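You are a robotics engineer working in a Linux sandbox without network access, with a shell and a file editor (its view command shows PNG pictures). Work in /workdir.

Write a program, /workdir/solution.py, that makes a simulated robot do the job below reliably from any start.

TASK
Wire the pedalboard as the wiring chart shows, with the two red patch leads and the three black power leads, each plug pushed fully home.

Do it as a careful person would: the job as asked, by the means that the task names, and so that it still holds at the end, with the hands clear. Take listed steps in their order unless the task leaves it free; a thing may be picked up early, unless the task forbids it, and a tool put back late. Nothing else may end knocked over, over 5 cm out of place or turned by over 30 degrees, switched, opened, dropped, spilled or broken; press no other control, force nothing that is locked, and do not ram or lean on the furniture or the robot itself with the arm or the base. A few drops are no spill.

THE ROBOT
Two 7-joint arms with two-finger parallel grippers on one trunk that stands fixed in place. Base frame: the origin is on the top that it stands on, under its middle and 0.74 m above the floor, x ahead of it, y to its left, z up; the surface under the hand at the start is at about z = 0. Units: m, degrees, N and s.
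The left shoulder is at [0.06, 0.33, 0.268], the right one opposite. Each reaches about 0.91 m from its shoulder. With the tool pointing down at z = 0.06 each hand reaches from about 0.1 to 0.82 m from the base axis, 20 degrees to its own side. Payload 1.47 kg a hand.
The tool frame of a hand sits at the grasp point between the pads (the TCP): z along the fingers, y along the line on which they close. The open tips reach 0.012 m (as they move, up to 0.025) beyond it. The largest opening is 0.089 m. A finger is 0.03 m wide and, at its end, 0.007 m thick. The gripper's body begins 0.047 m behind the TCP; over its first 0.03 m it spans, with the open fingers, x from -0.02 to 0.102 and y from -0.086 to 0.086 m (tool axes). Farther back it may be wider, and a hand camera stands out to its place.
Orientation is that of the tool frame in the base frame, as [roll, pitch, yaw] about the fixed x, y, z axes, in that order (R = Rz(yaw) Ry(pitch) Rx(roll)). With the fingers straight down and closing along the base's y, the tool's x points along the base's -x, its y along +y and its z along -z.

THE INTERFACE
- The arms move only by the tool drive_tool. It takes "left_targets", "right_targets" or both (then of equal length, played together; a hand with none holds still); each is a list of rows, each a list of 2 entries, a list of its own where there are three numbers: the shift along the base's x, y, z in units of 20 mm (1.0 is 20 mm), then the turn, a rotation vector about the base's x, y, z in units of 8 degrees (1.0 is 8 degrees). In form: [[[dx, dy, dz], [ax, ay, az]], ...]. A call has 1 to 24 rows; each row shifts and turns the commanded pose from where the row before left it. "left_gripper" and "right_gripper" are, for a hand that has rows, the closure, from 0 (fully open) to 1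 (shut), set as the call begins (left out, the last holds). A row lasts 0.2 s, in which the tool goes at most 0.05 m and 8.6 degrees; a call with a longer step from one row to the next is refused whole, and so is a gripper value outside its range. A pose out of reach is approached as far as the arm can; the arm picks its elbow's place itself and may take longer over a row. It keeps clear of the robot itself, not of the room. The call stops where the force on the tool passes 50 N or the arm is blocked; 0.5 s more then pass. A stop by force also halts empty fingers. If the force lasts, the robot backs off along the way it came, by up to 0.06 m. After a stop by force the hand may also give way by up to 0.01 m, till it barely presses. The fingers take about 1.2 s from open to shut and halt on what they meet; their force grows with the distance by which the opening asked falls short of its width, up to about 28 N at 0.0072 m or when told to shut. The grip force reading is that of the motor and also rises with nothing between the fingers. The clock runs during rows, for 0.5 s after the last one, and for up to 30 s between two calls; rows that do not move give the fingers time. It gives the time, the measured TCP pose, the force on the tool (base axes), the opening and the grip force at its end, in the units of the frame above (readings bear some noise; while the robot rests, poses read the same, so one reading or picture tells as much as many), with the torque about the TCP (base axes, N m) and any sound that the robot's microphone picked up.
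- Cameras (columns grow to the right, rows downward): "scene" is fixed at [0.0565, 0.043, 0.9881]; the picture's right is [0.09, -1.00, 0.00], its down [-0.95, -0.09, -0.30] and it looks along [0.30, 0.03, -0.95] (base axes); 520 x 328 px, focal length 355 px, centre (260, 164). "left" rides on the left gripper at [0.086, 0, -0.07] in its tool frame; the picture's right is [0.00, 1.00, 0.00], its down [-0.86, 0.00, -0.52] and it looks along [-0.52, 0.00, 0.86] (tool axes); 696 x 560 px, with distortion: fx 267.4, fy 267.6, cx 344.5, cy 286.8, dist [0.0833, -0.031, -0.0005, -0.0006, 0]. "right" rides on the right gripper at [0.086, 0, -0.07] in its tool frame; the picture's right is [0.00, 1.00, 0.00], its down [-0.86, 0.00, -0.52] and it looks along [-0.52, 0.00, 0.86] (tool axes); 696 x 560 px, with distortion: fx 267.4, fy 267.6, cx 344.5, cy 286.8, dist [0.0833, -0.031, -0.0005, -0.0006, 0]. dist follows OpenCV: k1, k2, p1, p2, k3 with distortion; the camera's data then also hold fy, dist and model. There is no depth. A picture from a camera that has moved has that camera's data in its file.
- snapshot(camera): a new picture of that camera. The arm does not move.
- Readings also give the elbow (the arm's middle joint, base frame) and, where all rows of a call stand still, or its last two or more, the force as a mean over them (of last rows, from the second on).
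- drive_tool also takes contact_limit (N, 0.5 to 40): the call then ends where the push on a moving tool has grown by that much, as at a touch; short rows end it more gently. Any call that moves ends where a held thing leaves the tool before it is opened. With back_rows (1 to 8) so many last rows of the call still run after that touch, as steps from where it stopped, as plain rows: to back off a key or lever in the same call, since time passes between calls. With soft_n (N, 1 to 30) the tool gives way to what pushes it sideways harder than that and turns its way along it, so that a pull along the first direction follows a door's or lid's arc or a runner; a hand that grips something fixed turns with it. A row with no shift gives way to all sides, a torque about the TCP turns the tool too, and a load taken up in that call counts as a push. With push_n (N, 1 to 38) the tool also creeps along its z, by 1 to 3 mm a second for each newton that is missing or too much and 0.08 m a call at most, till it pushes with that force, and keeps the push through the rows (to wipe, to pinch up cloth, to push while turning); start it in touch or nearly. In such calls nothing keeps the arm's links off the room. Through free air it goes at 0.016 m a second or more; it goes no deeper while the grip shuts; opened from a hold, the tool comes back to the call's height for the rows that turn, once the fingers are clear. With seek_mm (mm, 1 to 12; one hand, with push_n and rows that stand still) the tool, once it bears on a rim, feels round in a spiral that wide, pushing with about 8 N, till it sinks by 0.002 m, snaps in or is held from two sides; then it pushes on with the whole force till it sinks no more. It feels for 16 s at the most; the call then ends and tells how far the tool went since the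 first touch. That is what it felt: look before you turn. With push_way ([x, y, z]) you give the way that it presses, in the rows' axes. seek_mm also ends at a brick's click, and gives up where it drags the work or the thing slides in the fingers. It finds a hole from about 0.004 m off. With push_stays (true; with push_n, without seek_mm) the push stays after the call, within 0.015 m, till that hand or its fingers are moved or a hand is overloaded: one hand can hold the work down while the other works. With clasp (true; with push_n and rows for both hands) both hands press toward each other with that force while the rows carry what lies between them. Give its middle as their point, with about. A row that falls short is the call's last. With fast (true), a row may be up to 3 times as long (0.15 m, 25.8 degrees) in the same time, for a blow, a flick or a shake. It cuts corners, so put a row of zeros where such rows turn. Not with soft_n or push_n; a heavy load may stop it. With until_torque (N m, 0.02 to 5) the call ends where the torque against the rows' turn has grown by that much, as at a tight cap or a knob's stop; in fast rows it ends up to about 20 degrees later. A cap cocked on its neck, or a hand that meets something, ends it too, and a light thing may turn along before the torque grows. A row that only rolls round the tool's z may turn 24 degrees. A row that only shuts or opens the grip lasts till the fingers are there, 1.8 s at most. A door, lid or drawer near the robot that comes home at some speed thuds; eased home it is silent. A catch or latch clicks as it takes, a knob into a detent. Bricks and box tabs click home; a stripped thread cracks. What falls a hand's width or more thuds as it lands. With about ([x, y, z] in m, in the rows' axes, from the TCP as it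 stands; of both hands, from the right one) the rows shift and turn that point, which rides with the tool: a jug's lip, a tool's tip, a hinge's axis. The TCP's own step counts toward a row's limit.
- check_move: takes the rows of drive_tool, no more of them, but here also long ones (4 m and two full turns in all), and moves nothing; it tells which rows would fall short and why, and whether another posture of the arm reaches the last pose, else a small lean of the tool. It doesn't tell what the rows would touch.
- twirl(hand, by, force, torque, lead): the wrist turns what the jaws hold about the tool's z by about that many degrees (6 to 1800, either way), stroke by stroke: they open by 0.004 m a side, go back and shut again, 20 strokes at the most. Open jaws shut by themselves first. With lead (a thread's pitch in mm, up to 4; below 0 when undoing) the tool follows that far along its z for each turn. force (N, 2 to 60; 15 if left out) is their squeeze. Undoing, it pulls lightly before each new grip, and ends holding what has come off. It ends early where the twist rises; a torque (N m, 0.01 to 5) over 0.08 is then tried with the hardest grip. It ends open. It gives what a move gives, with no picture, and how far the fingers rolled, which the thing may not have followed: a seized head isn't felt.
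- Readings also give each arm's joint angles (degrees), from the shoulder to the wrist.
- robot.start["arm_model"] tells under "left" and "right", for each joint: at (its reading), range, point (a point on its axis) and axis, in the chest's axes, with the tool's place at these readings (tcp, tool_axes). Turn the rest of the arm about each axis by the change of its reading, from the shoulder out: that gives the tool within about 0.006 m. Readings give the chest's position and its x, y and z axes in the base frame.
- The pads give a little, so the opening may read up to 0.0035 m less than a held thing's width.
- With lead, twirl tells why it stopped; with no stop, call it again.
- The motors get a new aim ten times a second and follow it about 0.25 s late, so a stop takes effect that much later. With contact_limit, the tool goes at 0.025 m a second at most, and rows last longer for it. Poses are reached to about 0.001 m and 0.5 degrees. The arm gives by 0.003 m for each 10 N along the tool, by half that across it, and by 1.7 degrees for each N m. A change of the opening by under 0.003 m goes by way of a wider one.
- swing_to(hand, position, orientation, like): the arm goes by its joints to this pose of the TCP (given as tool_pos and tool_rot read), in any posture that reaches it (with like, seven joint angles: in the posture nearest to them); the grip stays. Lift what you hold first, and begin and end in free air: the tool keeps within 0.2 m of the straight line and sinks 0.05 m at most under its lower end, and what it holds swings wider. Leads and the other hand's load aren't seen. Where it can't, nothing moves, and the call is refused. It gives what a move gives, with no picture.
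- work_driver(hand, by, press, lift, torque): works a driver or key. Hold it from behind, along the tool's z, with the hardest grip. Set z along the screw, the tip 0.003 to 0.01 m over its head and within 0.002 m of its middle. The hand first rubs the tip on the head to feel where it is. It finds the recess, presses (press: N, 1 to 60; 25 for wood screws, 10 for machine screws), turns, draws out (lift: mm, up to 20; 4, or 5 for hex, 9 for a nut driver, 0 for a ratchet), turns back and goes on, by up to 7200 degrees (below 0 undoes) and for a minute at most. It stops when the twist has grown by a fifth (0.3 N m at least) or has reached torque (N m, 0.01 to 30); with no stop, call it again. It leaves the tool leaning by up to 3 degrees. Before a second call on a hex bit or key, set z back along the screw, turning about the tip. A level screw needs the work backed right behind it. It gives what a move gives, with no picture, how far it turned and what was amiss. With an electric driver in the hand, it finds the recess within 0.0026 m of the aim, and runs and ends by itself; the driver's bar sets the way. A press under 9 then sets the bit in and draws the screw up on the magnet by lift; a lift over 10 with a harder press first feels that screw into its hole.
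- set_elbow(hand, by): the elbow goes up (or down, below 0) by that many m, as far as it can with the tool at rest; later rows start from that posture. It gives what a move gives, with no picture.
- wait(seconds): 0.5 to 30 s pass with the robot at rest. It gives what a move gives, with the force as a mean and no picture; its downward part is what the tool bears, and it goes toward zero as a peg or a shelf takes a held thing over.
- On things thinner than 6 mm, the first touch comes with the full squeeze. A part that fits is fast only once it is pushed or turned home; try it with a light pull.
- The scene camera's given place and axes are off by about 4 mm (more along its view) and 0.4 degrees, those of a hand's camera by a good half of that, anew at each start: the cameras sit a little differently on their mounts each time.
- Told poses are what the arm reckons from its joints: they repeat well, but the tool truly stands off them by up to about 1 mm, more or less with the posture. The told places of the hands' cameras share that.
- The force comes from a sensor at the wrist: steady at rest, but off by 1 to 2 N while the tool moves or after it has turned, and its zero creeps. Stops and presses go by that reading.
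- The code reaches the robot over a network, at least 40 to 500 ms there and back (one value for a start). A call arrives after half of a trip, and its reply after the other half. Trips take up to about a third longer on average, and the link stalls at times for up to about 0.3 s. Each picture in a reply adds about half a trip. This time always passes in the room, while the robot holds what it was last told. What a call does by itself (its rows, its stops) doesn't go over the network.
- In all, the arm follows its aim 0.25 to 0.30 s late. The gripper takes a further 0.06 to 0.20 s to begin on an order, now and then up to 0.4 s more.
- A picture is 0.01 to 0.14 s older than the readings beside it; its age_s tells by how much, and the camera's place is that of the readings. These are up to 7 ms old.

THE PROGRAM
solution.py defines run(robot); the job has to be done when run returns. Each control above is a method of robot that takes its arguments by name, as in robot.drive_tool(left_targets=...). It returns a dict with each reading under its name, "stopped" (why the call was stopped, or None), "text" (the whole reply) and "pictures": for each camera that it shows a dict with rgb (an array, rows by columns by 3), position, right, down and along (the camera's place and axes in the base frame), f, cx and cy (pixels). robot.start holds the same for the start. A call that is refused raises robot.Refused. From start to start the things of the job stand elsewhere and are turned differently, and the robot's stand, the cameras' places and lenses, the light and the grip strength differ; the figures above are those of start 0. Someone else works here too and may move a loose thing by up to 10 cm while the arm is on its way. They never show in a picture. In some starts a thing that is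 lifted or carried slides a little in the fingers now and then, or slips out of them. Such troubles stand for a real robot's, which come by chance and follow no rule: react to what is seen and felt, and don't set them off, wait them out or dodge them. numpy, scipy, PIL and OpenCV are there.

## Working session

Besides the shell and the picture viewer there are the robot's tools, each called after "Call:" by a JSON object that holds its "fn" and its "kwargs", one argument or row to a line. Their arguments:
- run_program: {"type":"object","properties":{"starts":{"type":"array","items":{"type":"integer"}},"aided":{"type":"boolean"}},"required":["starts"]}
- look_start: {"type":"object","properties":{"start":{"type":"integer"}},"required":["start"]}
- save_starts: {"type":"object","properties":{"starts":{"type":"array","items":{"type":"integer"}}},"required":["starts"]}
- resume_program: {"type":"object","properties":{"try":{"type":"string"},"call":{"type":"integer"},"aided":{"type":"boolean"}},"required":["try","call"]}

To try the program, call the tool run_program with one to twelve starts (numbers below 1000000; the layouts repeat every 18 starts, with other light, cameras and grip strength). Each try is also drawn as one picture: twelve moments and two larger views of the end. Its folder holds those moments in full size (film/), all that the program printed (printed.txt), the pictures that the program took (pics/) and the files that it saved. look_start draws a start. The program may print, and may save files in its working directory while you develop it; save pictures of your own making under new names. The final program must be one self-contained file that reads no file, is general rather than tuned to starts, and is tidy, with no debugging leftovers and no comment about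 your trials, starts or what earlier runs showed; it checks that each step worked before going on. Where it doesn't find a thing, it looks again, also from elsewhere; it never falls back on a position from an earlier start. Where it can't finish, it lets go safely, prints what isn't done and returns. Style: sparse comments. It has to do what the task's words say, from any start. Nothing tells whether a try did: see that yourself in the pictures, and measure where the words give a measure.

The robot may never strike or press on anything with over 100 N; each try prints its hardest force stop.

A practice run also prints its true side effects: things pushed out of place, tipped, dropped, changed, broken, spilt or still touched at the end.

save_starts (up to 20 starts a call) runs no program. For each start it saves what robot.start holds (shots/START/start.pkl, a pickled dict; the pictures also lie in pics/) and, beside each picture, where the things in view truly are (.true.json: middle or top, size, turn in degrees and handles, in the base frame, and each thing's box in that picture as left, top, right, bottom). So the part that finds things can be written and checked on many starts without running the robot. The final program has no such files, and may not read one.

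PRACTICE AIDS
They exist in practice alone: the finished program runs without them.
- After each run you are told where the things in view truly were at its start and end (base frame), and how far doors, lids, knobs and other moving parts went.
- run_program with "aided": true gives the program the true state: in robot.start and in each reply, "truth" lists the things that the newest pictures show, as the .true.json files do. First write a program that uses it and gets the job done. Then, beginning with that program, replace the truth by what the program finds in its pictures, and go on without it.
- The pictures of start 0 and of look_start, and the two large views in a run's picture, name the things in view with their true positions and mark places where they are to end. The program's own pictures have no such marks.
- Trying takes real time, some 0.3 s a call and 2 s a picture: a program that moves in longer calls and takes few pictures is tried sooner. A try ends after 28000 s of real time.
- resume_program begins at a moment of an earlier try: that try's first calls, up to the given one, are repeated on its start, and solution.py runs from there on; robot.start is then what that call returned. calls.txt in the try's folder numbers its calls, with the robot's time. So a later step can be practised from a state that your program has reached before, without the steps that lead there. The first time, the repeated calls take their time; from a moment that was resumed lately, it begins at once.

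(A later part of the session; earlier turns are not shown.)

```bash
cd /workdir && cat src/50_arms.py src/55_grasp.py src/57_plan.py
```

```text
@dataclass
class Pose:
    """A TCP pose. With no pitch or roll the fingers point down and the camera looks towards yaw."""
    place: np.ndarray
    yaw: float
    pitch: float = 0.0
    roll: float = 0.0

    def rotation(self):
        return Rotation.from_euler("ZYX", [self.yaw, -self.pitch, self.roll]) * Rotation.from_euler("y", np.pi)

    def numbers(self):
        return np.r_[self.place, self.yaw, self.pitch, self.roll]

    def shifted(self, shift):
        return Pose(self.place + shift, self.yaw, self.pitch, self.roll)

    def turned(self, yaw=0.0, pitch=0.0):
        return Pose(self.place, self.yaw + yaw, self.pitch + pitch, self.roll)

    def point(self, in_tool):
        return self.place + self.rotation().apply(in_tool)

    @staticmethod
    def of(numbers):
        return Pose(np.array(numbers[:3]), *numbers[3:])

    @staticmethod
    def putting(in_tool, place, yaw, pitch=0.0, roll=0.0):
        """The pose that brings a point of the tool to a place."""
        pose = Pose(np.zeros(3), yaw, pitch, roll)
        return pose.shifted(place - pose.point(in_tool))


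def from_shoulder(hand, pose):
    return pose.place[:2] - [0.06, SIDES[hand] * 0.33]


def wrist_turn(hand, pose):
    """How far a pose turns the hand outward from the line of its arm."""
    x, y = from_shoulder(hand, pose)
    return SIDES[hand] * (pose.yaw - np.arctan2(y, x))


def wound(hand, pose):
    """The same pose, with its yaw taken within the wrist's range."""
    return pose.turned(-SIDES[hand] * 2 * np.pi * np.floor((wrist_turn(hand, pose) + 0.9) / (2 * np.pi)))


def strain(hand, pose):
    turn = wrist_turn(hand, wound(hand, pose))
    return max(-turn, turn - 4.4, 0)


class Arms:
    """Moves the hands through waypoints and keeps track of what they were told."""
    FULL_GAP = 0.0888

    def __init__(self, robot):
        self.robot = robot
        self.reading = robot.start
        self.sounds = ""
        self.aim = {hand: self._measured(hand, 0.0) for hand in HANDS}
        self.camera_shift = {hand: np.zeros(3) for hand in HANDS}
        self.finger_fits = {hand: np.zeros(len(SHIFTS)) for hand in HANDS}

    def _measured(self, hand, near):
        turned = Rotation.from_euler("xyz", self.reading[f"{hand}_tool_rot"], degrees=True)
        yaw, pitch, roll = (turned * Rotation.from_euler("y", -np.pi)).as_euler("ZYX")
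        return Pose(np.array(self.reading[f"{hand}_tool_pos"], float), near + wrap(yaw - near), -pitch, roll)

    def pose(self, hand):
        return self._measured(hand, self.aim[hand].yaw)

    def force(self, hand):
        return np.array(self.reading[f"{hand}_wrist_force"], float)

    def gap(self, hand):
        return self.reading[f"{hand}_finger_gap"]

    def _course(self, hand, waypoints, step, turn=0.13):
        course = [self.aim[hand]]
        for goal in waypoints:
            start = course[-1]
            change = goal.numbers() - start.numbers()
            count = max(1, int(np.ceil(max(np.linalg.norm(change[:3]) / step, np.linalg.norm(change[3:]) / turn))))
            course += [Pose.of(start.numbers() + change * (k + 1) / count) for k in range(count)]
        return course

    @staticmethod
    def _rows(course):
        return [[((b.place - a.place) / 0.02).tolist(),
                 ((b.rotation() * a.rotation().inv()).as_rotvec(degrees=True) / 8).tolist()]
                for a, b in zip(course, course[1:])]

    def can_follow(self, hand, *waypoints):
        rows = self._rows(self._course(hand, waypoints, 0.3, 0.8))
        try:
            return "fall short" not in self.robot.check_move(**{f"{hand}_targets": rows[:24]})["text"]
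        except self.robot.Refused:
            return False

    def go(self, paths, gaps=None, step=0.04, rest=0, loaded=False, **options):
        """Plays waypoints for one or both hands. Returns False if they were stopped or fell short."""
        courses = {hand: self._course(hand, path, step) for hand, path in paths.items()}
        length = max(map(len, courses.values())) + rest
        courses = {hand: course + course[-1:] * (length - len(course)) for hand, course in courses.items()}
        grips = {f"{hand}_gripper": float(np.clip(1 - gap / self.FULL_GAP, 0, 1)) for hand, gap in (gaps or {}).items()}
        for first in range(0, length - 1, 24):
            parts = {hand: course[first:first + 25] for hand, course in courses.items()}
            rows = {f"{hand}_targets": self._rows(part) for hand, part in parts.items()}
            self.reading = self.robot.drive_tool(**rows, **grips, **options)
            self.sounds += " ".join(line for line in self.reading["text"].splitlines() if line.startswith("heard"))
            for hand, part in parts.items():
                self.aim[hand] = part[-1]
                measured = self.pose(hand)
                if self.reading["stopped"] or "soft_n" in options or "push_n" in options:
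                    self.aim[hand] = measured
                elif not loaded:
                    error = measured.numbers() - part[-1].numbers()
                    self.aim[hand] = Pose.of(part[-1].numbers() + error * (0.3 if abs(error[:3]).max() < 0.002 else 1))
            if self.reading["stopped"]:
                return False
        return loaded or all(np.linalg.norm((self.pose(hand).numbers() - course[-1].numbers()) / [1, 1, 1, 8, 8, 8]) < 0.006
                             for hand, course in courses.items())

    def move(self, hand, *waypoints, gap=None, **options):
        return self.go({hand: waypoints}, None if gap is None else {hand: gap}, **options)

    def grip(self, hand, gap):
        return self.move(hand, self.aim[hand], gap=gap, loaded=True)

    def twisted(self, hand):
        """Whether the arm has gone over into a posture unlike the one it began in."""
        change = np.subtract(self.reading[f"{hand}_joint angles"], self.robot.start[f"{hand}_joint angles"])
        return abs(change[0]) > 110 or abs(change[2]) > 90 or abs(change[4]) > 90 or abs(change[6]) > 140

    def swing(self, hand, pose):
        try:
            self.reading = self.robot.swing_to(hand=hand, position=pose.place.tolist(), like=self.robot.start[f"{hand}_joint angles"],
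                                               orientation=pose.rotation().as_euler("xyz", degrees=True).tolist())
            self.aim[hand] = self._measured(hand, pose.yaw)
        except self.robot.Refused as refusal:
            print(f"The {hand} arm keeps its posture:", refusal)

    def look(self, hand, empty=True):
        """Takes a picture. The outline of empty fingers in it tells how the camera sits on its mount."""
        picture = self.robot.snapshot(camera=hand)["pictures"][hand]
        if empty and 0.015 < self.gap(hand) < 0.035:
            fit = View(picture, self.gap(hand)).finger_fit(self.gap(hand))
            self.finger_fits[hand] += fit * max(fit.max() - 0.2, 0)
            if self.finger_fits[hand].max() > 0:
                self.camera_shift[hand][:2] = SHIFTS[np.argmax(self.finger_fits[hand]), :2]
        return View(picture, self.gap(hand), self.camera_shift[hand])




AGAINST_BOARD = 10


@dataclass
class Grip:
    """The hand comes down at the first pose, slides through the others and shuts at the last.

    back is how far the TCP then stands behind the plug's front or, on a cable, behind its tail."""
    poses: list
    opening: float
    back: float
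    risk: float


def on_table(place, yaw, opening, roll=0.0):
    """The pose with the fingertips on either side of a place, just above the table."""
    height = 0.0008 + (opening / 2 + 0.007) * abs(np.sin(roll))
    return Pose.putting([0, 0, finger_reach(opening)], place * [1, 1, 0] + height * UP, yaw, 0.0, roll)


def hits_board(board, seated, poses, opening):
    """Whether the hand, coming down to one of these poses, would touch the board or a plug in it."""
    profile = [(0, 0), (0.007, 0), (0.007, 0.019), (0.013, 0.022), (0.013, 0.035), (0.024, 0.048), (0.034, 0.061), (0.045, 0.075)]
    hull = [(x, side * (opening / 2 + out), finger_reach(opening) - up)
            for x in (-0.015, 0, 0.015) for side in (-1, 1) for out, up in profile]
    hull += [(x, y, -0.047 if x < 0.04 else -0.055) for x in np.linspace(-0.02, 0.102, 6) for y in (-0.045, 0, 0.045)]
    x, y, z = board.local(np.concatenate([pose.point(np.array(hull)) for pose in poses])).T
    blocks = [(PLATE_FRONT, PLATE_BACK, 0, PLATE_HALF, BOX_FOOT), (0, BOX_DEPTH, 0, 0.223, BOX_TOP), (0.012, BOX_DEPTH, 0, 0.21, KNOB_TOP)]
    blocks += [(-0.046, 0, JACK_ALONG[jack], 0.006, JACK_Z + 0.007) for jack in seated]
    margin = 0.0025
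    return any(((x > near - margin) & (x < far + margin) & (abs(y - middle) < half + margin) & (z < top + margin)).any()
               for near, far, middle, half, top in blocks)


def clutter(view, place, yaw, radius, opening, reach):
    """What lies in the fingers' way beside a round thing, mm by mm along it. A cable across one finger adds up to about 2."""
    sight = place * [1, 1, 0] - view.place
    inner = radius * np.hypot(1, (sight @ beside(yaw)) / sight[2]) + 0.0022
    across = np.arange(inner, opening / 2 + 0.0085, 0.001)
    across = np.r_[-across, across][:, None]
    along = np.arange(-reach, reach + 1)[:, None, None] / 1000
    points = place * [1, 1, 0] + radius * UP + along * heading(yaw) + across * beside(yaw)
    return (ramp(view.at(view.layers, points)[..., 2], 0.45, 0.8) * view.sees(points)).sum(axis=1) / 18


def leaning_ways(place, yaw, radius, opening):
    """Ways to end upright with a plug between the fingers: at once, or leaning at first and pushing it aside."""
    yield [on_table(place, yaw, opening)]
    for lean, side in itertools.product(np.radians((8, 15, 22)), (1, -1)):
        if (opening + 0.007) * np.sin(lean) < 2 * radius - 0.002:
            aside = -side * (0.004 + 0.065 * np.sin(lean)) * beside(yaw)
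            yield [on_table(place + share * aside, yaw, opening, side * lean * (1 - share)) for share in (0, 0.5, 1)]


def times_near(place, places, reach):
    return sum(np.linalg.norm((place - other)[:2]) < reach for other in places)


def plug_grip(view, board, seated, plug, tried):
    """The least hindered grip on a plug that lies on the table. Cables across it are ploughed away along its axis."""
    grips = []
    for back, slack in itertools.product((0.019, 0.024, 0.029), (0.011, 0.005)):
        place, opening = plug.at(-back), 2 * plug.kind.radius + slack
        lane = clutter(view, place, plug.yaw, plug.kind.radius, opening, 116)
        for poses in leaning_ways(place, plug.yaw, plug.kind.radius, opening):
            if hits_board(board, seated, poses, opening):
                continue
            for entry in range(-100, 61, 5):
                shift = entry / 1000 * heading(plug.yaw)
                under = lane[entry + 100:entry + 133].sum()
                swept = lane[min(entry, 0) + 100:max(entry, 0) + 133].sum()
                risk = min(under, 4) + 0.06 * min(swept, 15) + 0.005 * abs(entry) + 0.1 * (entry < 0) + 1.2 * abs(poses[0].roll)
                risk += 25 * (back - 0.019) + 0.1 * (slack < 0.01) + 0.7 * times_near(place + shift, tried, 0.009)
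                lead_in = [poses[0].shifted(share * shift) for share in (1, 0.5)] if entry else []
                grips.append(Grip(lead_in + poses, opening, back, risk))
    for grip in sorted(grips, key=lambda grip: grip.risk):
        if not hits_board(board, seated, grip.poses[:2], grip.opening):
            return grip
    return Grip([], 0.0, 0.0, AGAINST_BOARD)


def cable_grip(view, board, seated, lead, tried):
    """The least hindered grip on a lead's cable, near its first end."""
    grips = []
    for k in range(6, min(len(lead.path) - 8, 60)):
        way = lead.path[k - 3] - lead.path[k + 3]
        pose = on_table(lead.path[k], np.arctan2(way[1], way[0]), 0.016)
        stretch = lead.path[k - 3:k + 4]
        shown = (view.at(view.layers, stretch)[:, lead.kind.layer] * view.sees(stretch) * ~behind_board(view, board, stretch)).mean()
        risk = clutter(view, pose.place, pose.yaw, 0.0035, 0.016, 16).sum() + 4 * max(0.6 - shown, 0) + 7 * k * TRACE_STEP
        risk += AGAINST_BOARD * hits_board(board, seated, [pose], 0.02) + times_near(pose.place, tried, 0.015)
        grips.append(Grip([pose], 0.016, k * TRACE_STEP, risk))
    return min(grips, key=lambda grip: grip.risk)


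def free_place(view, board, lead, start, ahead):
    """Where to take a hand, which holds a lead so far behind its first plug's middle, so that the plug will lie clear."""
    anchor = lead.ends[1]
    length = lead.kind.cable - ahead + lead.kind.body / 2
    stiff = ramp(ahead, 0.13, 0.05)
    old = start.place + ahead * heading(start.yaw) if ahead < 0.03 else lead.path[0]
    patch = np.array([(x, y) for x in np.linspace(-0.03, 0.03, 31) for y in np.linspace(-0.028, 0.028, 29)])
    places = []
    for way, distance, turn in itertools.product(np.arange(0, 6.28, 0.393), (0.02, 0.05, 0.08, 0.11, 0.15, 0.2), (0, -0.6, 0.6)):
        pose = Pose(start.place + distance * heading(way), start.yaw + turn)
        trail = stiff * heading(pose.yaw) + (1 - stiff) * (old - pose.place) / np.linalg.norm(old - pose.place)
        yaw = np.arctan2(trail[1], trail[0])
        middle = (pose.place + ahead * heading(yaw)) * [1, 1, 0]
        points = middle + patch[:, :1] * heading(yaw) + patch[:, 1:] * beside(yaw)
        cost = 25 * view.at(view.layers, points, 0.3)[:, 2].mean() + 5 * distance + 0.3 * abs(turn)
        if ahead > 0.03:
            cost += 20 * max(heading(way) @ heading(start.yaw) - 0.3 * stiff, 0) + 2 * (np.linalg.norm((middle - old)[:2]) < 0.04)
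        for point, clear in ((middle, 0.09), (pose.place, 0.075)):
            x, y, _ = board.local(point)
            cost += 100 * (max(x + clear, 0) + max(-x - 0.28, 0) + max(abs(y) - 0.28, 0) + max(0.16 - np.hypot(*point[:2]), 0))
        if anchor is not None:
            stretch = np.linalg.norm((pose.place - anchor.tail)[:2]) - length
            cost += 10 * max(stretch, 0) if anchor.jack is None else 300 * max(stretch + 0.05, 0)
        places.append((cost, pose))
    return min(places, key=lambda place: place[0])[1]


def loop_path(kind, a, b):
    """About where a lead lies once it joins these jacks, in the board's axes."""
    left, right = sorted(JACK_ALONG[[a, b]])
    depth = 0.054 + (kind.cable - right + left) / 2
    corners = [(0, left), (0.04 - depth, left), (-depth, left + 0.04), (-depth, right - 0.04), (0.04 - depth, right), (0, right)]
    return np.concatenate([np.linspace(start, end, 20) for start, end in zip(corners, corners[1:])])


def cover(paths, place):
    """From 0 to 1: how likely one of these cables is to lie over a plug at this place."""
    return max((ramp(np.linalg.norm(path - place[:2], axis=1).min(), 0.045, 0.02) for path in paths), default=0.0)


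def trapping(path, loop, link):
    """How badly a loop traps a lead that lies on this path and will make this link: most near the board, and if it has to double back."""
    total = 0.0
    for leg in loop[[0, -1], 1]:
        crossings = path[1:][np.diff(path[:, 1] > leg), 0]
        if len(crossings):
            offsets = JACK_ALONG[list(link[1:])] - leg
            doubling = ramp(abs(offsets).min(), -0.05, 0.12) * (offsets.prod() > 0)
            total += ramp(crossings.max(), loop[:, 0].min() - 0.02, -0.03) ** 2 * (0.4 + 1.5 * doubling)
    return total


def first_step(board, lead, link, loops):
    """The best way to begin a link with this lead: its cost, the lead with the end to take first in front, and that end's jack."""
    steps = []
    for way, (jack, mate) in itertools.product((lead, lead.reversed()), (link[1:], link[:0:-1])):
        here, there = board.local([end.middle for end in way.ends])[:, :2]
        tails = np.array([(-0.04, JACK_ALONG[jack]), (-0.04, JACK_ALONG[mate])])
        crossed = (here[1] - there[1]) * (tails[0, 1] - tails[1, 1]) < 0
        drag = max(np.linalg.norm(tails[0] - there) - 0.95 * lead.kind.cable, 0)
        left_at = there if drag < 0.02 else board.local(way.path[-min(round(drag / TRACE_STEP) - 4, len(way.path))])
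        stub = np.linspace((0, JACK_ALONG[jack]), (-0.08, JACK_ALONG[jack]), 9)
        cost = 1.5 * crossed + 3 * drag + np.linalg.norm(tails - [here, there], axis=1).sum()
        cost += sum(trapping(board.local(lead.path), loop, link) for loop in loops)
        steps.append((cost + cover(loops + [stub], left_at) + 3 * (there[0] - here[0]), way, jack))
    return min(steps, key=lambda step: step[0])


def plan_order(board, leads, links, loops, hindrances):
    """The lead and jack to go on with, chosen so that finished loops will hinder the later leads least."""
    count = range(len(leads))
    places = [board.local([end.middle for end in lead.ends]) for lead in leads]
    steps = {(k, link): first_step(board, leads[k], link, loops) for k in count for link in links if link[0] is leads[k].kind}
    harms = {(k, link, sooner): 1.5 * sum(cover([loop_path(*sooner)], place) for place in places[k])
             + trapping(board.local(leads[k].path), loop_path(*sooner), link) for k, link in steps for sooner in links}

    def cost(chosen, order):
        total = hindrances[order[0]] + sum(steps[k, chosen[k]][0] for k in count)
        total += sum(rank * places[k][:, 0].max() for rank, k in enumerate(order))
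        return total + sum(harms[later, chosen[later], chosen[sooner]] for sooner, later in itertools.combinations(order, 2))

    choices = [chosen for chosen in itertools.permutations(links, len(leads)) if all((k, chosen[k]) in steps for k in count)]
    chosen, order = min(itertools.product(choices, itertools.permutations(count)), key=lambda plan: cost(*plan))
    note("plan", [(leads[k].kind.name, np.round(places[k][:, :2].ravel() * 1000).astype(int).tolist(), chosen[k][1:]) for k in order], round(cost(chosen, order), 2), [round(float(harms[b, chosen[b], chosen[a]]), 1) for a, b in itertools.combinations(order, 2)])
    return steps[order[0], chosen[order[0]]][1:]
```

```bash
cd /workdir && cat src/60_job.py
```

```text
class Setback(Exception):
    """A step didn't work; the job goes on from a new look."""


class Job:
    LOOK_GAP = 0.022
    PARK = {hand: Pose(np.array([0.21, side * 0.36, 0.48]), side * 1.0) for hand, side in SIDES.items()}

    def __init__(self, robot):
        self.arms = Arms(robot)
        self.hand = "right"
        self.board = None
        self.links = []
        self.seated = {}
        self.leads = []
        self.views = []
        self.held = None
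        self.entries = []
        self.attempts = []

    # Moving

    def move(self, *waypoints, **options):
        if not self.arms.move(self.hand, *waypoints, **options):
            raise Setback(f"the {self.hand} hand didn't get there: {self.arms.reading['stopped']}")

    def way_to(self, goal):
        """Waypoints that stay above everything on the table."""
        start = self.arms.aim[self.hand]
        return [pose.shifted(UP * (TRAVEL_Z - pose.place[2])) for pose in (start, goal) if pose.place[2] < TRAVEL_Z - 0.003] + [goal]

    def park(self):
        goal = self.PARK[self.hand]
        if np.linalg.norm(self.arms.aim[self.hand].place - goal.place) > 0.02:
            if not self.arms.move(self.hand, *self.way_to(goal), gap=self.LOOK_GAP, step=0.047) or self.arms.twisted(self.hand):
                self.arms.swing(self.hand, goal)

    def use(self, hand):
        if hand != self.hand:
            self.park()
            self.hand = hand

    def look_from(self, place, yaw, pitch, either_hand=True):
        pose = Pose.putting(CAMERA_AT, np.array(place), yaw, np.radians(pitch))
        if either_hand:
            self.use(min(HANDS, key=lambda hand: strain(hand, pose) + 0.15 * (hand != self.hand)))
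        self.arms.move(self.hand, *self.way_to(wound(self.hand, pose)), gap=self.LOOK_GAP, step=0.047)
        return self.arms.look(self.hand)

    def choose_hand(self, grip, goal):
        """Takes up a hand that can make this grip and then reach the goal."""
        def effort(hand):
            start, end = wound(hand, grip.poses[0]), wound(hand, goal)
            reach = sum(np.linalg.norm(from_shoulder(hand, pose)) + 3 * strain(hand, pose) for pose in (start, end))
            return reach + abs(end.yaw - start.yaw) + 0.1 * (hand != self.hand)

        for hand in sorted(HANDS, key=effort):
            self.use(hand)
            start, end = wound(hand, grip.poses[0]), wound(hand, goal)
            raised = [pose.shifted(UP * (TRAVEL_Z - pose.place[2])) for pose in (start, end)]
            if self.arms.can_follow(hand, *self.way_to(start), *raised, end):
                return
        raise Setback("a lead is out of reach")

    # Looking

    def find_board(self):
        views = []
        for place, pitch in (([0.30, 0, 0.46], -8), ([0.26, 0.12, 0.46], -14), ([0.26, -0.15, 0.46], -14), ([0.36, 0, 0.5], 0)):
            views.append(self.look_from(place, 0.0, pitch))
            board, match = fit_board(views, rough_board(views))
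            if match > 0.64:
                self.board = board
                return
        raise Setback("the pedalboard wasn't found")

    def read_links(self):
        for place, pitch in (([-0.04, 0, 0.335], 46), ([-0.08, 0, 0.30], 48), ([0.0, 0, 0.36], 38), ([-0.05, 0.06, 0.34], 46),
                             ([-0.05, -0.06, 0.34], 46), ([-0.13, 0, 0.34], 46)):
            self.links = read_chart(self.look_from(self.board.world(place), self.board.yaw, pitch)) or []
            if self.links:
                return
        raise Setback("the wiring chart couldn't be read")

    def set_camera(self):
        """The fingers' outline tells how the camera sits across its view, the length of the row of jacks how it sits along it."""
        self.look_from(self.board.world([-0.17, 0, 0.25]), self.board.yaw, -15, either_hand=False)
        for place in ([-0.17, 0, 0.21], [-0.2, 0.02, 0.23]):
            view = self.look_from(self.board.world(place), self.board.yaw, 15, either_hand=False)
            board, jacks, depth = fit_jacks(view, fit_board([view], self.board)[0], self.empty_jacks(), 0.012, 0.004)
            if len(jacks) >= 7:
                self.board = board
                self.arms.camera_shift[self.hand][2] += depth
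                note("camera", self.hand, np.round(self.arms.camera_shift[self.hand] * 1000, 1), jacks)
                return

    def prepare(self):
        self.arms.go({hand: [self.arms.aim[hand].shifted(0.1 * UP)] for hand in HANDS}, dict.fromkeys(HANDS, self.LOOK_GAP))
        self.hand = "left"
        self.use("right")
        self.find_board()
        self.read_links()
        for hand in sorted(HANDS, key=lambda hand: hand != self.hand):
            self.use(hand)
            self.set_camera()

    def empty_jacks(self):
        return [jack for jack in range(12) if jack not in self.seated]

    def open_links(self):
        return [(kind, a, b) for kind, a, b in self.links if a not in self.seated or b not in self.seated]

    def overview(self):
        """A view of the board and the table before it, with the board fitted to it."""
        for _ in range(3):
            view = self.look_from(self.board.world([-0.055, 0, 0.34]), self.board.yaw, -25)
            board, match = fit_board([view], self.board)
            if match < 0.64 or board.apart(self.board) > 0.012:
                self.find_board()
                continue
            self.board = board
            return view
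        raise Setback("the pedalboard isn't where it was")

    def find_leads(self):
        """The leads that aren't wired yet, from as many views as it takes to see both ends of each."""
        loose = {kind: [] for kind in KINDS}
        for extra in ([], [(-0.11, 0.17), (-0.11, -0.17)]):
            self.views += [self.look_from(self.board.world([*place, 0.32]), self.board.yaw, -25) for place in extra]
            leads = []
            for kind in KINDS:
                links = [jacks for of, *jacks in self.open_links() if of is kind]
                if not links:
                    continue
                for view in self.views[-len(extra):]:
                    loose[kind] += [plug for plug in find_plugs(view, self.board, kind, self.board.world([-0.14, 0, 0]), (0.28, 0.46), 0.35)
                                    if not self.is_seated(view, plug)]
                plugs = [self.plug_in(jack) for jacks in links for jack in jacks if jack in self.seated]
                for plug in sorted(loose[kind], key=lambda plug: -plug.score):
                    if len(plugs) < 2 * len(links) + 2 and not any(overlap(plug, other) for other in plugs if other.jack is None):
                        plugs.append(plug)
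                earlier = [lead for lead in self.leads if lead.kind is kind]
                leads += pair_up(Tracer(self.views, self.board, kind), plugs, len(links), earlier)
            if len(leads) == len(self.open_links()) and all(end is not None for lead in leads for end in lead.ends):
                break
        self.leads = leads
        for lead in leads: note("lead", lead.kind.name, round(lead.cost, 1), *[None if e is None else (e.jack, np.round(self.board.local(e.middle)[:2] * 1000).tolist(), round(np.degrees(e.yaw - self.board.yaw)), round(e.score, 2)) for e in lead.ends])

    def plug_in(self, jack):
        return Plug(self.seated[jack], self.board.jack(jack), self.board.yaw, 1.0, jack)

    def is_seated(self, view, plug):
        """Whether what looks like a plug on the table is one in a jack."""
        raised = view.on_plane(plug.middle, JACK_Z)
        return any(np.linalg.norm(raised - self.plug_in(jack).at(-0.02)) < 0.014 for jack in self.seated)

    def nearest_view(self, place):
        return min(self.views, key=lambda view: np.linalg.norm(view.place - place) + (not view.sees(place)))

    # Planning

    def grip_for(self, plug, view=None):
        return plug_grip(view or self.nearest_view(plug.middle), self.board, self.seated, plug, self.entries)

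    def hindrance(self, plug):
        if plug is None or times_near(plug.middle, self.attempts, 0.015) >= 3:
            return AGAINST_BOARD
        return 0.0 if plug.jack is not None else self.grip_for(plug).risk

    def next_move(self):
        """The lead to work on, with the end to take in front, and that end's jack: None if the end has to be drawn clear first."""
        halves = [lead for lead in self.leads if any(end is not None and end.jack is not None for end in lead.ends)]
        leads = halves[:1] or self.leads
        if not leads:
            raise Setback("no lead was found")
        hindrances = [[self.hindrance(end) for end in lead.ends] for lead in leads]
        note("hindrances", np.round(np.array(hindrances, float), 2).tolist())
        for lead, (first, second) in zip(leads, hindrances):
            if max(first, second) >= AGAINST_BOARD:
                return lead if first > second else lead.reversed(), None
        if halves:
            lead = halves[0] if halves[0].ends[0].jack is None else halves[0].reversed()
            taken = lead.ends[1].jack
            return lead, next(a + b - taken for _, a, b in self.links if taken in (a, b))
        loops = [loop_path(*link) for link in self.links if link not in self.open_links()]
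        return plan_order(self.board, leads, self.open_links(), loops, np.minimum(hindrances, 1.5).sum(axis=1) / 2)

    # Handling

    def come_down(self, grip):
        """Sets the fingers down, slides them into place and shuts them. Returns the pose they shut in."""
        turns = wound(self.hand, grip.poses[0]).yaw - grip.poses[0].yaw
        first, *others = (pose.turned(turns) for pose in grip.poses)
        self.entries.append(first.place)
        self.move(*self.way_to(first.shifted(0.02 * UP)), gap=grip.opening)
        self.arms.move(self.hand, first, step=0.004, contact_limit=4)
        if self.arms.pose(self.hand).place[2] > first.place[2] + 0.0014:
            raise Setback("a finger came down on something")
        if others:
            self.move(*others, step=0.005, contact_limit=8)
        self.arms.grip(self.hand, 0.0)
        return self.arms.pose(self.hand)

    def pick_up(self, lead, goal):
        """Lifts a lead's first plug with a hand that can also take it to the goal. Returns the grip."""
        plug = lead.ends[0]
        self.attempts.append(plug.middle)
        self.choose_hand(self.grip_for(plug), goal)
        view = self.look_from(plug.middle * [1, 1, 0] + 0.22 * UP, plug.yaw, -25, either_hand=False)
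        near = [p for p in find_plugs(view, self.board, plug.kind, plug.middle, (0.03, 0.03)) + [refine_plug(view, plug)]
                if np.linalg.norm(p.middle - plug.middle) < 0.009 and abs(wrap(p.yaw - plug.yaw)) < 0.3 and p.score > 0.3]
        if not near:
            raise Setback("the plug has moved")
        seen = max(near, key=lambda p: p.score)
        grip = self.grip_for(seen, view)
        if grip.risk >= AGAINST_BOARD:
            raise Setback("the plug lies against the board")
        note("hover", np.round((seen.middle - plug.middle) * 1000, 1), round(np.degrees(wrap(seen.yaw - plug.yaw)), 1), round(seen.score, 2), "back", grip.back, "open", grip.opening, "entry", round(1000 * (grip.poses[0].place - grip.poses[-1].place) @ heading(seen.yaw)), "roll", round(np.degrees(grip.poses[0].roll)), "risk", round(grip.risk, 2))
        pose = self.come_down(grip)
        self.check_hold(plug.kind)
        self.held = lead, pose
        # Rising backward with the pin down sheds any cable that lies on it.
        back = -0.012 * heading(pose.yaw)
        self.move(pose.shifted(0.04 * UP + back), pose.shifted((TRAVEL_Z - GRIP_Z) * UP + 2 * back).turned(pitch=-0.4), step=0.02, loaded=True)
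        self.check_hold(plug.kind)
        return grip

    def holds(self, kind):
        return abs(self.arms.gap(self.hand) - 2 * kind.radius) < 0.0018

    def check_hold(self, kind):
        if not self.holds(kind):
            raise Setback("the plug isn't held")

    def home_pose(self, kind, jack, back):
        """The pose in which a plug, held as it was picked up, is fully home."""
        place = self.board.jack(jack) - back * heading(self.board.yaw) + (GRIP_Z - kind.radius) * UP
        return wound(self.hand, Pose(place, self.board.yaw))

    def sight_jack(self, jack, side):
        """Goes to beside the jack and fits the board there."""
        here = self.arms.aim[self.hand]
        detour = [here.shifted(-max(self.board.local(here.place)[0] + 0.05, 0) * heading(self.board.yaw))]
        for offset in (0.03 * side, -0.03 * side):
            pose = Pose(self.board.world([-0.04, JACK_ALONG[jack] + offset, 0.12]), self.board.yaw, np.radians(10))
            self.move(*detour, wound(self.hand, pose), step=0.03, loaded=True)
            detour = []
            view = self.arms.look(self.hand, empty=False)
            board, jacks, _ = fit_jacks(view, self.board, self.empty_jacks())
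            note("jacks", jack, jacks, np.round(self.board.local(board.jack(jack)) * 1000 - np.array([0, JACK_ALONG[jack], JACK_Z]) * 1000, 1), round(np.degrees(board.yaw - self.board.yaw), 2))
            if len(jacks) >= 3 or (jack in jacks and board.apart(self.board) < 0.004):
                self.board = board
                return
        board, match = fit_board([view], self.board)
        note("outline", round(match, 2), round(board.apart(self.board), 4))
        if match < 0.6 or board.apart(self.board) > 0.005:
            raise Setback(f"the jack {JACK_NAMES[jack]} wasn't seen")

    def depth(self, home):
        return (self.arms.pose(self.hand).place - home.place) @ heading(home.yaw)

    def push_home(self, kind, home, zero, limit=20):
        """Pushes in short steps, giving way sideways, and then eases off. Returns whether the plug snapped in."""
        arms, hand, way = self.arms, self.hand, heading(home.yaw)
        for _ in range(30):
            load = arms.force(hand) - zero
            push, depth = -load @ way, self.depth(home)
            sideways = load + push * way
            note("push", np.round((arms.pose(hand).place - home.place) @ self.board.axes().T * 1000, 1), np.round(load @ self.board.axes().T, 1))
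            if "snap" in arms.sounds or push > (13 if depth < -0.6 * kind.pin else limit) or depth > 0.008:
                break
            advance = 0.002 if push > 3 or abs(depth + kind.pin) < 0.004 or depth > -0.005 else 0.004
            give = sideways * 0.00018 * (np.linalg.norm(sideways) > 1.5)
            arms.move(hand, arms.aim[hand].shifted(advance * way + give), loaded=True)
        arms.move(hand, arms.aim[hand].shifted(sideways * 0.00015 - max(push, 0) * 0.0004 * way), loaded=True)
        return "snap" in arms.sounds

    def insert(self, kind, jack, back):
        """Brings the held plug before its jack and pushes it home; after a miss the hand feels for the hole."""
        arms, hand = self.arms, self.hand
        home = self.home_pose(kind, jack, back)
        way = heading(home.yaw)
        ready = home.shifted(-(kind.pin + 0.006) * way)
        self.move(ready.shifted(0.025 * UP - 0.006 * way), ready, step=0.015, rest=1, loaded=True)
        for feel in (False, True):
            self.check_hold(kind)
            zero, arms.sounds = arms.force(hand), ""
            if feel:
                arms.move(hand, ready.shifted(0.004 * way), loaded=True)
                arms.move(hand, arms.aim[hand], push_n=8, seek_mm=5, push_way=way.tolist(), loaded=True)
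            if self.push_home(kind, home, zero):
                return
            if self.depth(home) > -0.6 * kind.pin:
                # The pin is in, so the plug has slid or is cocked in the fingers: take it anew.
                arms.grip(hand, 2 * kind.radius + 0.006)
                arms.move(hand, arms.aim[hand].shifted(-0.005 * way), loaded=True)
                arms.grip(hand, 0.0)
                if self.holds(kind) and self.push_home(kind, home, zero):
                    return
            self.move(ready.shifted(-0.004 * way), ready, step=0.005, rest=1, loaded=True)
        raise Setback(f"the plug didn't go into {JACK_NAMES[jack]}")

    def let_go(self, opening):
        self.arms.grip(self.hand, opening)
        self.held = None
        self.arms.move(self.hand, self.arms.aim[self.hand].shifted(0.03 * UP), step=0.015)

    def plug(self, lead, jack):
        grip = self.pick_up(lead, self.home_pose(lead.kind, jack, 0.02))
        self.sight_jack(jack, 1 if self.board.local(lead.ends[1].middle)[1] > JACK_ALONG[jack] else -1)
        self.check_hold(lead.kind)
        self.insert(lead.kind, jack, grip.back)
        self.seated[jack] = lead.kind
        self.let_go(2 * lead.kind.radius + 0.01)

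    def draw_out(self, lead):
        """Takes a lead by its cable and lays its first end down in a clear place."""
        view = self.nearest_view(lead.path[20])
        grip = cable_grip(view, self.board, self.seated, lead, self.entries)
        if grip.risk >= AGAINST_BOARD:
            raise Setback("a cable is out of reach")
        goal = free_place(view, self.board, lead, grip.poses[0], grip.back + lead.kind.relief + lead.kind.body / 2)
        note("draw out", np.round(self.board.local(grip.poses[0].place) * 1000), round(np.degrees(grip.poses[0].yaw - self.board.yaw)), "back", round(grip.back, 3), "risk", round(grip.risk, 2), "to", np.round(self.board.local(goal.place) * 1000), round(np.degrees(goal.yaw - self.board.yaw)))
        self.choose_hand(grip, goal)
        start = self.come_down(grip)
        if self.arms.gap(self.hand) < 0.001:
            raise Setback("the cable isn't held")
        goal = Pose(goal.place, start.yaw + wrap(goal.yaw - start.yaw))
        lift = (0.03 + 0.2 * grip.back) * UP
        self.arms.move(self.hand, start.shifted(lift), goal.shifted(lift), goal.shifted(0.006 * UP), step=0.005, contact_limit=6, loaded=True)
        self.let_go(0.02)
        self.arms.move(self.hand, self.arms.aim[self.hand].shifted(0.06 * UP), gap=0.06, step=0.005, contact_limit=5)

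    def recover(self):
        """Lays a held plug down in a clear place, or lets go where the hand is, and lifts the hand clear."""
        if self.held is not None and self.arms.gap(self.hand) > 0.006:
            lead, start = self.held
            goal = free_place(self.nearest_view(start.place), self.board, lead, start, 0.005)
            self.arms.move(self.hand, *self.way_to(goal.shifted(0.025 * UP)), step=0.03, loaded=True)
            self.arms.move(self.hand, goal.shifted(0.001 * UP), step=0.004, contact_limit=4)
        self.let_go(max(self.arms.gap(self.hand) + 0.006, 0.016))
        if self.arms.twisted(self.hand):
            self.park()

    def reseat(self, jack, out):
        """Grips the plug in a jack and pushes it home. If the fingers find none, the jack counts as empty."""
        kind = self.seated[jack]
        self.use(min(HANDS, key=lambda hand: wrist_turn(hand, Pose(self.board.jack(jack), self.board.yaw)) < 0.2))
        self.sight_jack(jack, -np.sign(JACK_ALONG[jack]))
        home = self.home_pose(kind, jack, 0.021)
        start = home.shifted(-out * heading(home.yaw))
        self.move(*self.way_to(start.shifted(0.025 * UP)), gap=2 * kind.radius + 0.01)
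        self.move(start, step=0.004, contact_limit=5)
        self.arms.grip(self.hand, 0.0)
        self.arms.sounds = ""
        if self.arms.gap(self.hand) < 0.006:
            del self.seated[jack]
        else:
            self.push_home(kind, home, self.arms.force(self.hand), 14)
        self.let_go(2 * kind.radius + 0.01)

    def loose_plugs(self):
        """Looks down on the row from close by. Returns the jacks whose plugs don't seem home, with how far they stand out."""
        loose = {}
        for side in (1, -1):
            view = self.look_from(self.board.world([-0.03, side * 0.11, 0.24]), self.board.yaw, -25)
            board = fit_board([view], self.board)[0]
            for jack, kind in self.seated.items():
                out = standing_out(view, board, jack, kind) if side * JACK_ALONG[jack] > 0 else 0.0
                if side * JACK_ALONG[jack] > 0: note("stands", jack, out)
                if out is None or out > 0.0045:
                    loose[jack] = out or 0.003
        return loose

    def step(self):
        self.find_leads()
        lead, jack = self.next_move()
        note("MOVE", lead.kind.name, jack, None if lead.ends[0] is None else np.round(self.board.local(lead.ends[0].middle)[:2] * 1000))
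        if jack is None:
            self.draw_out(lead)
        else:
            self.plug(lead, jack)

    def wire(self):
        self.prepare()
        pushed = set()
        for _ in range(36):
            self.views = [self.overview()]
            note("standing", {j: standing_out(self.views[0], self.board, j, k) for j, k in self.seated.items()})
            try:
                if self.open_links():
                    self.step()
                    continue
                loose = {jack: out for jack, out in self.loose_plugs().items() if jack not in pushed}
                if not loose:
                    return
                for jack, out in loose.items():
                    self.reseat(jack, out)
                    pushed.add(jack)
            except Setback as setback:
                print("Trying again:", setback)
                note("SETBACK", setback)
                self.recover()


def run(robot):
    job = Job(robot)
    try:
        job.wire()
    except (Setback, robot.Refused) as trouble:
        print("Stopped:", trouble)
        job.recover()
    job.park()
    for kind, a, b in job.open_links():
        print(f"Not done: the {kind.name} lead from {JACK_NAMES[a]} to {JACK_NAMES[b]}")
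```

```bash
cd /workdir && cat src/30_chart.py src/40_leads.py src/45_trace.py
```

```text
CHART_SIZE = (840, 560)


def flatten_chart(view):
    """The chart's sheet seen square on, or None."""
    matrix = np.array([[view.focal[0], 0, view.centre[0]], [0, view.focal[1], view.centre[1]], [0, 0, 1]])
    rgb = cv2.undistort(view.rgb, matrix, view.dist) + 1
    smooth = cv2.GaussianBlur(rgb, (0, 0), 1.0)
    paper = np.percentile(smooth[:380, :, 2], 92)
    colour = np.median(smooth[:380][smooth[:380, :, 2] >= paper], axis=0)
    bright = (smooth[..., 2] > 0.55 * colour[2]) & (smooth[..., 2] / smooth[..., 0] > 0.85 * colour[2] / colour[0])
    bright[440:] = False
    bright = cv2.morphologyEx(bright.astype(np.uint8), cv2.MORPH_OPEN, np.ones((2, 2), np.uint8))
    outlines, _ = cv2.findContours(bright, cv2.RETR_EXTERNAL, cv2.CHAIN_APPROX_NONE)
    if not outlines:
        return None
    outline = max(outlines, key=cv2.contourArea)[:, 0].astype(np.float32)
    if cv2.contourArea(outline) < 20000:
        return None
    corners = np.array([outline[np.argmax(outline @ way)] for way in ((1, 1), (-1, 1), (-1, -1), (1, -1))])
    sides = []
    for a, b in zip(corners, np.roll(corners, -1, axis=0)):
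        way = (b - a) / np.linalg.norm(b - a)
        share = (outline - a) @ way / np.linalg.norm(b - a)
        near = (abs((outline - a) @ [-way[1], way[0]]) < 10) & (abs(share - 0.5) < 0.44)
        if near.sum() < 30:
            return None
        dx, dy, x, y = cv2.fitLine(outline[near], cv2.DIST_L1, 0, 0.01, 0.01).ravel()
        sides.append(np.cross([x, y, 1], [x + dx, y + dy, 1]))
    meets = np.array([np.cross(sides[k - 1], sides[k]) for k in range(4)])
    width, height = CHART_SIZE
    warp = cv2.getPerspectiveTransform((meets[:, :2] / meets[:, 2:]).astype(np.float32),
                                       np.float32([(0, 0), (width, 0), (width, height), (0, height)]))
    return cv2.warpPerspective(rgb, warp, CHART_SIZE, flags=cv2.INTER_CUBIC)


def read_chart(view):
    """The chart's links as (kind, jack, jack), or None if it can't be read in this view."""
    sheet = flatten_chart(view)
    if sheet is None:
        return None
    paper = cv2.blur(cv2.dilate(cv2.GaussianBlur(sheet, (0, 0), 2), np.ones((31, 31))), (31, 31))
    shade = sheet / np.maximum(paper, 1)
    ink = shade[..., 1] < 0.62
    top, bottom = 272, 500
    drops = []
    for jack in range(12):
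        column = round(119 + 202.3 * (jack // 3) + 60.5 * (jack % 3 - 1))
        strip = ink[top:bottom, column - 7:column + 8].any(axis=1)
        length = int(np.argmin(np.r_[strip, False]))
        if length > 12:
            patch = np.s_[top:top + length, column - 7:column + 8]
            red, green, _ = np.median(shade[patch][ink[patch]], axis=0)
            drops.append((jack, column, top + length - 4, PATCH if red > 1.5 * green else POWER))
    links = []
    for (a, left, level, kind), (b, right, other_level, other_kind) in itertools.combinations(drops, 2):
        if kind is other_kind and abs(level - other_level) < 9:
            if ink[level - 8:level + 8, left:right].any(axis=0).mean() > 0.6:
                links.append((kind, a, b))
    used = [jack for _, *jacks in links for jack in jacks]
    fitting = all((kind is POWER) == (jack % 3 == 1 or jack // 3 == 2) for kind, *jacks in links for jack in jacks)
    complete = sorted(kind.name for kind, _, _ in links) == ["black"] * 3 + ["red"] * 2
    return links if complete and fitting and len(set(used)) == len(drops) == 10 else None


@dataclass
class Plug:
    """front is the middle of the body's front face; the pin points along yaw."""
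    kind: Kind
    front: np.ndarray
    yaw: float
    score: float = 0.0
    jack: int = None

    def at(self, ahead):
        return self.front + heading(self.yaw) * ahead

    @property
    def middle(self):
        return self.at(-self.kind.body / 2)

    @property
    def tail(self):
        return self.at(-self.kind.body - self.kind.relief)


def plug_scores(view, kind, fronts, yaws):
    """How much the picture looks like a level plug at each of these places."""
    axis = np.stack([np.cos(yaws), np.sin(yaws), 0 * yaws], -1)
    sight = fronts - view.place
    across = np.cross(axis, sight)
    across /= np.linalg.norm(across, axis=-1, keepdims=True)
    slant = abs((sight * axis).sum(-1)) / np.linalg.norm(np.cross(axis, sight), axis=-1)
    r, length, pin = kind.radius, kind.body, kind.pin
    bulge = slant[:, None, None] * r

    def look(aheads, sides, outward=0):
        ahead = np.array(aheads)[None, :, None] + outward * bulge
        points = fronts[:, None, None] + ahead[..., None] * axis[:, None, None]
        points = points + np.array(sides)[None, None, :, None] * across[:, None, None]
        uv = view.project(points)
        values = sample(view.layers, uv)
        hidden = sample(view.free, uv) < 0.5
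        values[hidden] = 0.4
        return values[..., kind.layer], values[..., 1 - kind.layer], values[..., 2]

    stations = np.linspace(-length + 0.0015, -0.0015, 8)
    own, other, _ = look(stations, [-r + 0.0014, 0, r - 0.0014])
    filled = np.minimum(own + 0.6 * other, 1)
    body = 0.5 * filled.mean(axis=1).min(axis=1) + 0.25 * filled.min(axis=2).mean(axis=1) + 0.25 * own.mean(axis=(1, 2))
    flanks = look(stations, [-r - 0.0018, r + 0.0018])[0].mean(axis=1)
    shoulders = look([0.002, 0.004], [-r + 0.0004, r - 0.0004], 0.5)[0].mean(axis=1)
    neck = look([-length - 0.003, -length - 0.006, -length - 0.009], [-r - 0.0003, r + 0.0003], -0.5)[0].mean(axis=1)
    own, other, _ = look(-length - np.array([0.002, 0.005, 0.008, 0.012, 0.016, 0.02, 0.024]), [-0.0015, 0, 0.0015])
    tail = np.minimum(own + 0.6 * other, 1).max(axis=2).mean(axis=1)
    own, _, anything = look(np.linspace(0.003, pin - 0.003, 4), [0])
    metal = (anything - own * (kind is PATCH)).mean(axis=(1, 2))
    beyond = look(np.array([0.014, 0.018, 0.022]), [-r * 0.7, 0, r * 0.7])[0].max(axis=2).mean(axis=1)
    clutter = sum(weight * (0.7 * pair.min(axis=1) + 0.3 * pair.max(axis=1))
                  for weight, pair in ((0.6, flanks), (0.35, shoulders), (0.25, neck)))
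    return body * (0.45 + 0.4 * tail + 0.15 * metal) - clutter - 0.3 * beyond


def refine_plug(view, plug):
    """Climbs to the best fit nearby."""
    steps = np.array(list(itertools.product((0, -1, 1), repeat=3)), float)
    middle, yaw, half = plug.middle, plug.yaw, plug.kind.body / 2
    for size in (0.002, 0.002, 0.001, 0.001, 0.0005, 0.0005, 0.00025):
        yaws = yaw + steps[:, 2] * size * 35
        middles = middle + size * (steps[:, :1] * heading(yaw) + 0.6 * steps[:, 1:2] * beside(yaw))
        scores = plug_scores(view, plug.kind, middles + half * np.stack([np.cos(yaws), np.sin(yaws), 0 * yaws], -1), yaws)
        best = np.argmax(scores)
        middle, yaw = middles[best], yaws[best]
    return Plug(plug.kind, middle + half * heading(yaw), wrap(yaw), float(scores[best]))


def behind_board(view, board, points):
    """True where the line of sight to a point passes through a box, or the point lies under the board."""
    local, eye = board.local(points), board.local(view.place)
    hidden = (abs(local[..., 1]) < PLATE_HALF - 0.003) & (local[..., 0] > PLATE_FRONT + 0.002) & (local[..., 0] < PLATE_BACK)
    for height in (BOX_FOOT, 0.042, BOX_TOP):
        share = (height - local[..., 2]) / (eye[2] - local[..., 2])
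        x, y = (local[..., k] + share * (eye[k] - local[..., k]) for k in (0, 1))
        hidden |= (share > 0) & (abs(y) < 0.222) & (x > -0.001) & (x < BOX_DEPTH + 0.002)
    return hidden


def find_plugs(view, board, kind, centre, half_size, floor=0.25):
    """The plugs that lie on the table in a rectangle, in the board's axes about a centre, the best first."""
    step = 0.0015
    grid = np.meshgrid(*(np.arange(-half, half, step) for half in half_size), indexing="ij")
    points = np.array([*centre[:2], kind.radius]) + np.stack([*grid, 0 * grid[0]], -1) @ board.axes()
    colour = view.at(view.layers, points)[..., kind.layer] * view.sees(points) * ~behind_board(view, board, points)
    thick = cv2.GaussianBlur(colour, (0, 0), 0.55 * kind.radius / step)
    wide = cv2.GaussianBlur(colour, (0, 0), 2.5 * kind.radius / step)
    thick[(thick < 0.6) | (wide > 0.72)] = 0
    seeds = []
    while len(seeds) < 150 and thick.max() > 0:
        row, column = np.unravel_index(np.argmax(thick), thick.shape)
        seeds.append(points[row, column])
        cv2.circle(thick, (int(column), int(row)), 3, 0, -1)
    if not seeds:
        return []
    turns = np.linspace(-np.pi, np.pi, 36, endpoint=False)
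    yaws = np.tile(turns, len(seeds))
    fronts = np.repeat(seeds, len(turns), axis=0) + kind.body / 2 * np.stack([np.cos(yaws), np.sin(yaws), 0 * yaws], -1)
    scores = plug_scores(view, kind, fronts, yaws)
    tried, found = [], []
    for k in np.argsort(-scores)[:300]:
        rough = Plug(kind, fronts[k], yaws[k])
        if scores[k] < floor - 0.3 or len(tried) >= 30:
            break
        if all(np.linalg.norm(rough.middle - p.middle) > 0.012 or abs(wrap(rough.yaw - p.yaw)) > 0.4 for p in tried):
            tried.append(rough)
            found.append(refine_plug(view, rough))
    plugs = []
    for plug in sorted(found, key=lambda p: -p.score):
        if plug.score > floor and not any(overlap(plug, other) for other in plugs):
            plugs.append(plug)
    return plugs


def overlap(a, b):
    """Whether two fits claim the same body."""
    spots = np.linspace(0.15, 0.85, 8)
    first, second = (np.array([p.at(-p.kind.body * s) for s in spots]) for p in (a, b))
    return (np.linalg.norm(first[:, None] - second, axis=-1).min(axis=1) < 0.0065).mean() > 0.3


def standing_out(view, board, jack, kind):
    """How far a plug's body stands off this jack, or None if there is no plug in it."""
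    aheads = -np.arange(0.0, 0.08, 0.001)
    sides = np.array([-1, 0, 1]) * (kind.radius - 0.0016)
    best = (0.3, None)
    for drift in np.linspace(-0.003, 0.003, 7):
        points = board.jack(jack) + aheads[:, None, None] * heading(board.yaw) + (sides[:, None] + drift) * beside(board.yaw)
        layers = view.at(view.layers, points)
        body = np.minimum(layers[..., kind.layer] + 0.5 * layers[..., 1 - kind.layer], 1).min(axis=1)
        for out in range(-3, round(kind.pin * 1000) + 3):
            end = out + round(kind.body * 1000)
            best = max(best, (body[end - 16:end].mean() - 0.7 * body[end:end + 7].mean(), out / 1000), key=lambda b: b[0])
    return best[1]


TRACE_STEP = 0.004


@dataclass
class Lead:
    """path runs from the first end's tail to the second's; an end that wasn't found is None."""
    kind: Kind
    ends: list
    path: np.ndarray
    cost: float

    def reversed(self):
        return Lead(self.kind, self.ends[::-1], self.path[::-1], self.cost)

    def shift_from(self, other):
        """From 0 to 2: how many of its ends lie elsewhere than another lead's."""
        def apart(a, b):
            return 0.5 if a is None or b is None else min(np.linalg.norm(a.middle - b.middle) / 0.04, 1)
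        return min(sum(map(apart, self.ends, ends)) for ends in (other.ends, other.ends[::-1]))


class Tracer:
    """Follows the cables of one colour over the table."""
    CELL = 0.001

    def __init__(self, views, board, kind):
        self.views, self.board, self.kind = views, board, kind
        self.corner = np.array([-0.42, -0.5])
        grid = np.meshgrid(np.arange(0, 0.62, self.CELL), np.arange(0, 1.0, self.CELL))
        points = board.world(np.stack([grid[0] + self.corner[0], grid[1] + self.corner[1], 0 * grid[0] + kind.cable_radius], -1))
        self.cost = np.full(points.shape[:2], 0.5, np.float32)
        for view in reversed(views):
            layers = view.at(view.layers, points)
            own = cv2.GaussianBlur(layers[..., kind.layer], (0, 0), 0.9)
            broad = cv2.morphologyEx(own, cv2.MORPH_OPEN, cv2.getStructuringElement(cv2.MORPH_ELLIPSE, (17, 17)))
            cover = cv2.dilate(layers[..., 1 - kind.layer], np.ones((3, 3)))
            seen = view.sees(points) & ~behind_board(view, board, points)
            crests = own[seen & (own - broad > 0.25) & (own > 0.93 * cv2.dilate(own, np.ones((3, 3))))]
            strong = np.clip(np.percentile(crests, 40), 0.5, 0.85) if len(crests) else 0.85
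            cost = np.minimum(1 - np.minimum((own - 0.6 * broad) / strong, 1), 1 - 0.6 * cover)
            self.cost[seen] = cost[seen]

    def _start(self, plug):
        view = self.views[0]
        tail, back = self.board.local(view.on_plane([plug.tail, plug.tail - 0.01 * heading(plug.yaw)], self.kind.cable_radius))[:, :2]
        return tail, np.arctan2(*(back - tail)[::-1])

    def _grow(self, plug):
        """Beam search for smooth paths along the colour; one (places, headings, costs, parents) for each step."""
        place, way = self._start(plug)
        sideways, turned = (grid.ravel() for grid in np.meshgrid(np.linspace(-0.003, 0.003, 7), np.linspace(-0.3, 0.3, 5)))
        places = place + sideways[:, None] * beside(way)[:2]
        steps = [(places, way + turned, (sideways / 0.003) ** 2 * 0.3 + turned ** 2 * 4, None)]
        turns = np.array([-0.36, -0.22, -0.12, -0.05, 0, 0.05, 0.12, 0.22, 0.36])
        for _ in range(round(1.12 * self.kind.cable / TRACE_STEP)):
            places, ways, costs, _ = steps[-1]
            parents = np.repeat(np.arange(len(ways)), len(turns))
            turn = np.tile(turns, len(ways))
            ways = ways[parents] + turn
            ahead = TRACE_STEP * np.stack([np.cos(ways), np.sin(ways)], -1)
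            places = places[parents] + ahead
            miss = sample(self.cost, (np.stack([places, places - ahead / 2]) - self.corner) / self.CELL, 0.7).mean(axis=0)
            costs = costs[parents] + miss + 9 * turn ** 2
            order = np.argsort(costs)
            cells = np.c_[places / 0.0016, wrap(ways) / 0.1][order].round() @ [1e6, 1e3, 1]
            keep = order[np.sort(np.unique(cells, return_index=True)[1])[:900]]
            steps.append((places[keep], ways[keep], costs[keep], parents[keep]))
        return steps

    def _path(self, steps, count, index):
        path = []
        for places, _, _, parents in steps[count::-1]:
            path.append([*places[index], self.kind.cable_radius])
            index = index if parents is None else parents[index]
        return self.board.world(path[::-1])

    def leads_from(self, plug, others):
        """The best lead from a plug to each of the others, and last the best one with an open end."""
        steps = self._grow(plug)
        full = self.kind.cable / TRACE_STEP
        leads = []
        for other in others:
            place, way = self._start(other)
            best = (np.inf, 0, 0)
            for count in range(round(0.75 * full), len(steps)):
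                places, ways, costs, _ = steps[count]
                total = costs + 1.5 * np.linalg.norm(places - place, axis=1) / TRACE_STEP + 3 * abs(wrap(ways - way - np.pi))
                best = min(best, (total.min() + ((count / full - 1) / 0.04) ** 2, count, int(np.argmin(total))))
            leads.append(Lead(self.kind, [plug, other], self._path(steps, *best[1:]), best[0]))
        return leads + [Lead(self.kind, [plug, None], self._path(steps, round(full), 0), steps[round(full)][2][0])]


def pair_up(tracer, plugs, count, earlier):
    """The likeliest leads, as many as count, between these plugs. Plugs that sit in jacks are all used."""
    singles, pairs = [], {}
    for a, plug in enumerate(plugs):
        others = [b for b in range(len(plugs)) if b != a]
        *joined, single = tracer.leads_from(plug, [plugs[b] for b in others])
        singles.append(single)
        for b, lead in zip(others, joined):
            key = (min(a, b), max(a, b))
            if key not in pairs or lead.cost < pairs[key].cost:
                pairs[key] = lead

    def price(lead):
        doubt = sum(35 if plug is None else 40 * (1 - plug.score) for plug in lead.ends)
        return lead.cost + doubt + 8 * min((lead.shift_from(old) for old in earlier), default=0)

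    single_prices = [price(lead) for lead in singles]
    pair_prices = {key: price(lead) for key, lead in pairs.items()}

    def best(left, wanted):
        if not left or not wanted:
            return 130 * wanted + 1000 * sum(plugs[k].jack is not None for k in left), []
        a, rest = left[0], left[1:]
        cost, leads = best(rest, wanted)
        choices = [(cost + 1000 * (plugs[a].jack is not None), leads)]
        cost, leads = best(rest, wanted - 1)
        choices.append((cost + single_prices[a], [singles[a]] + leads))
        for b in rest:
            if plugs[a].jack is None or plugs[b].jack is None:
                cost, leads = best([k for k in rest if k != b], wanted - 1)
                choices.append((cost + pair_prices[a, b], [pairs[a, b]] + leads))
        return min(choices, key=lambda choice: choice[0])

    return best(list(range(len(plugs))), count)[1]
```

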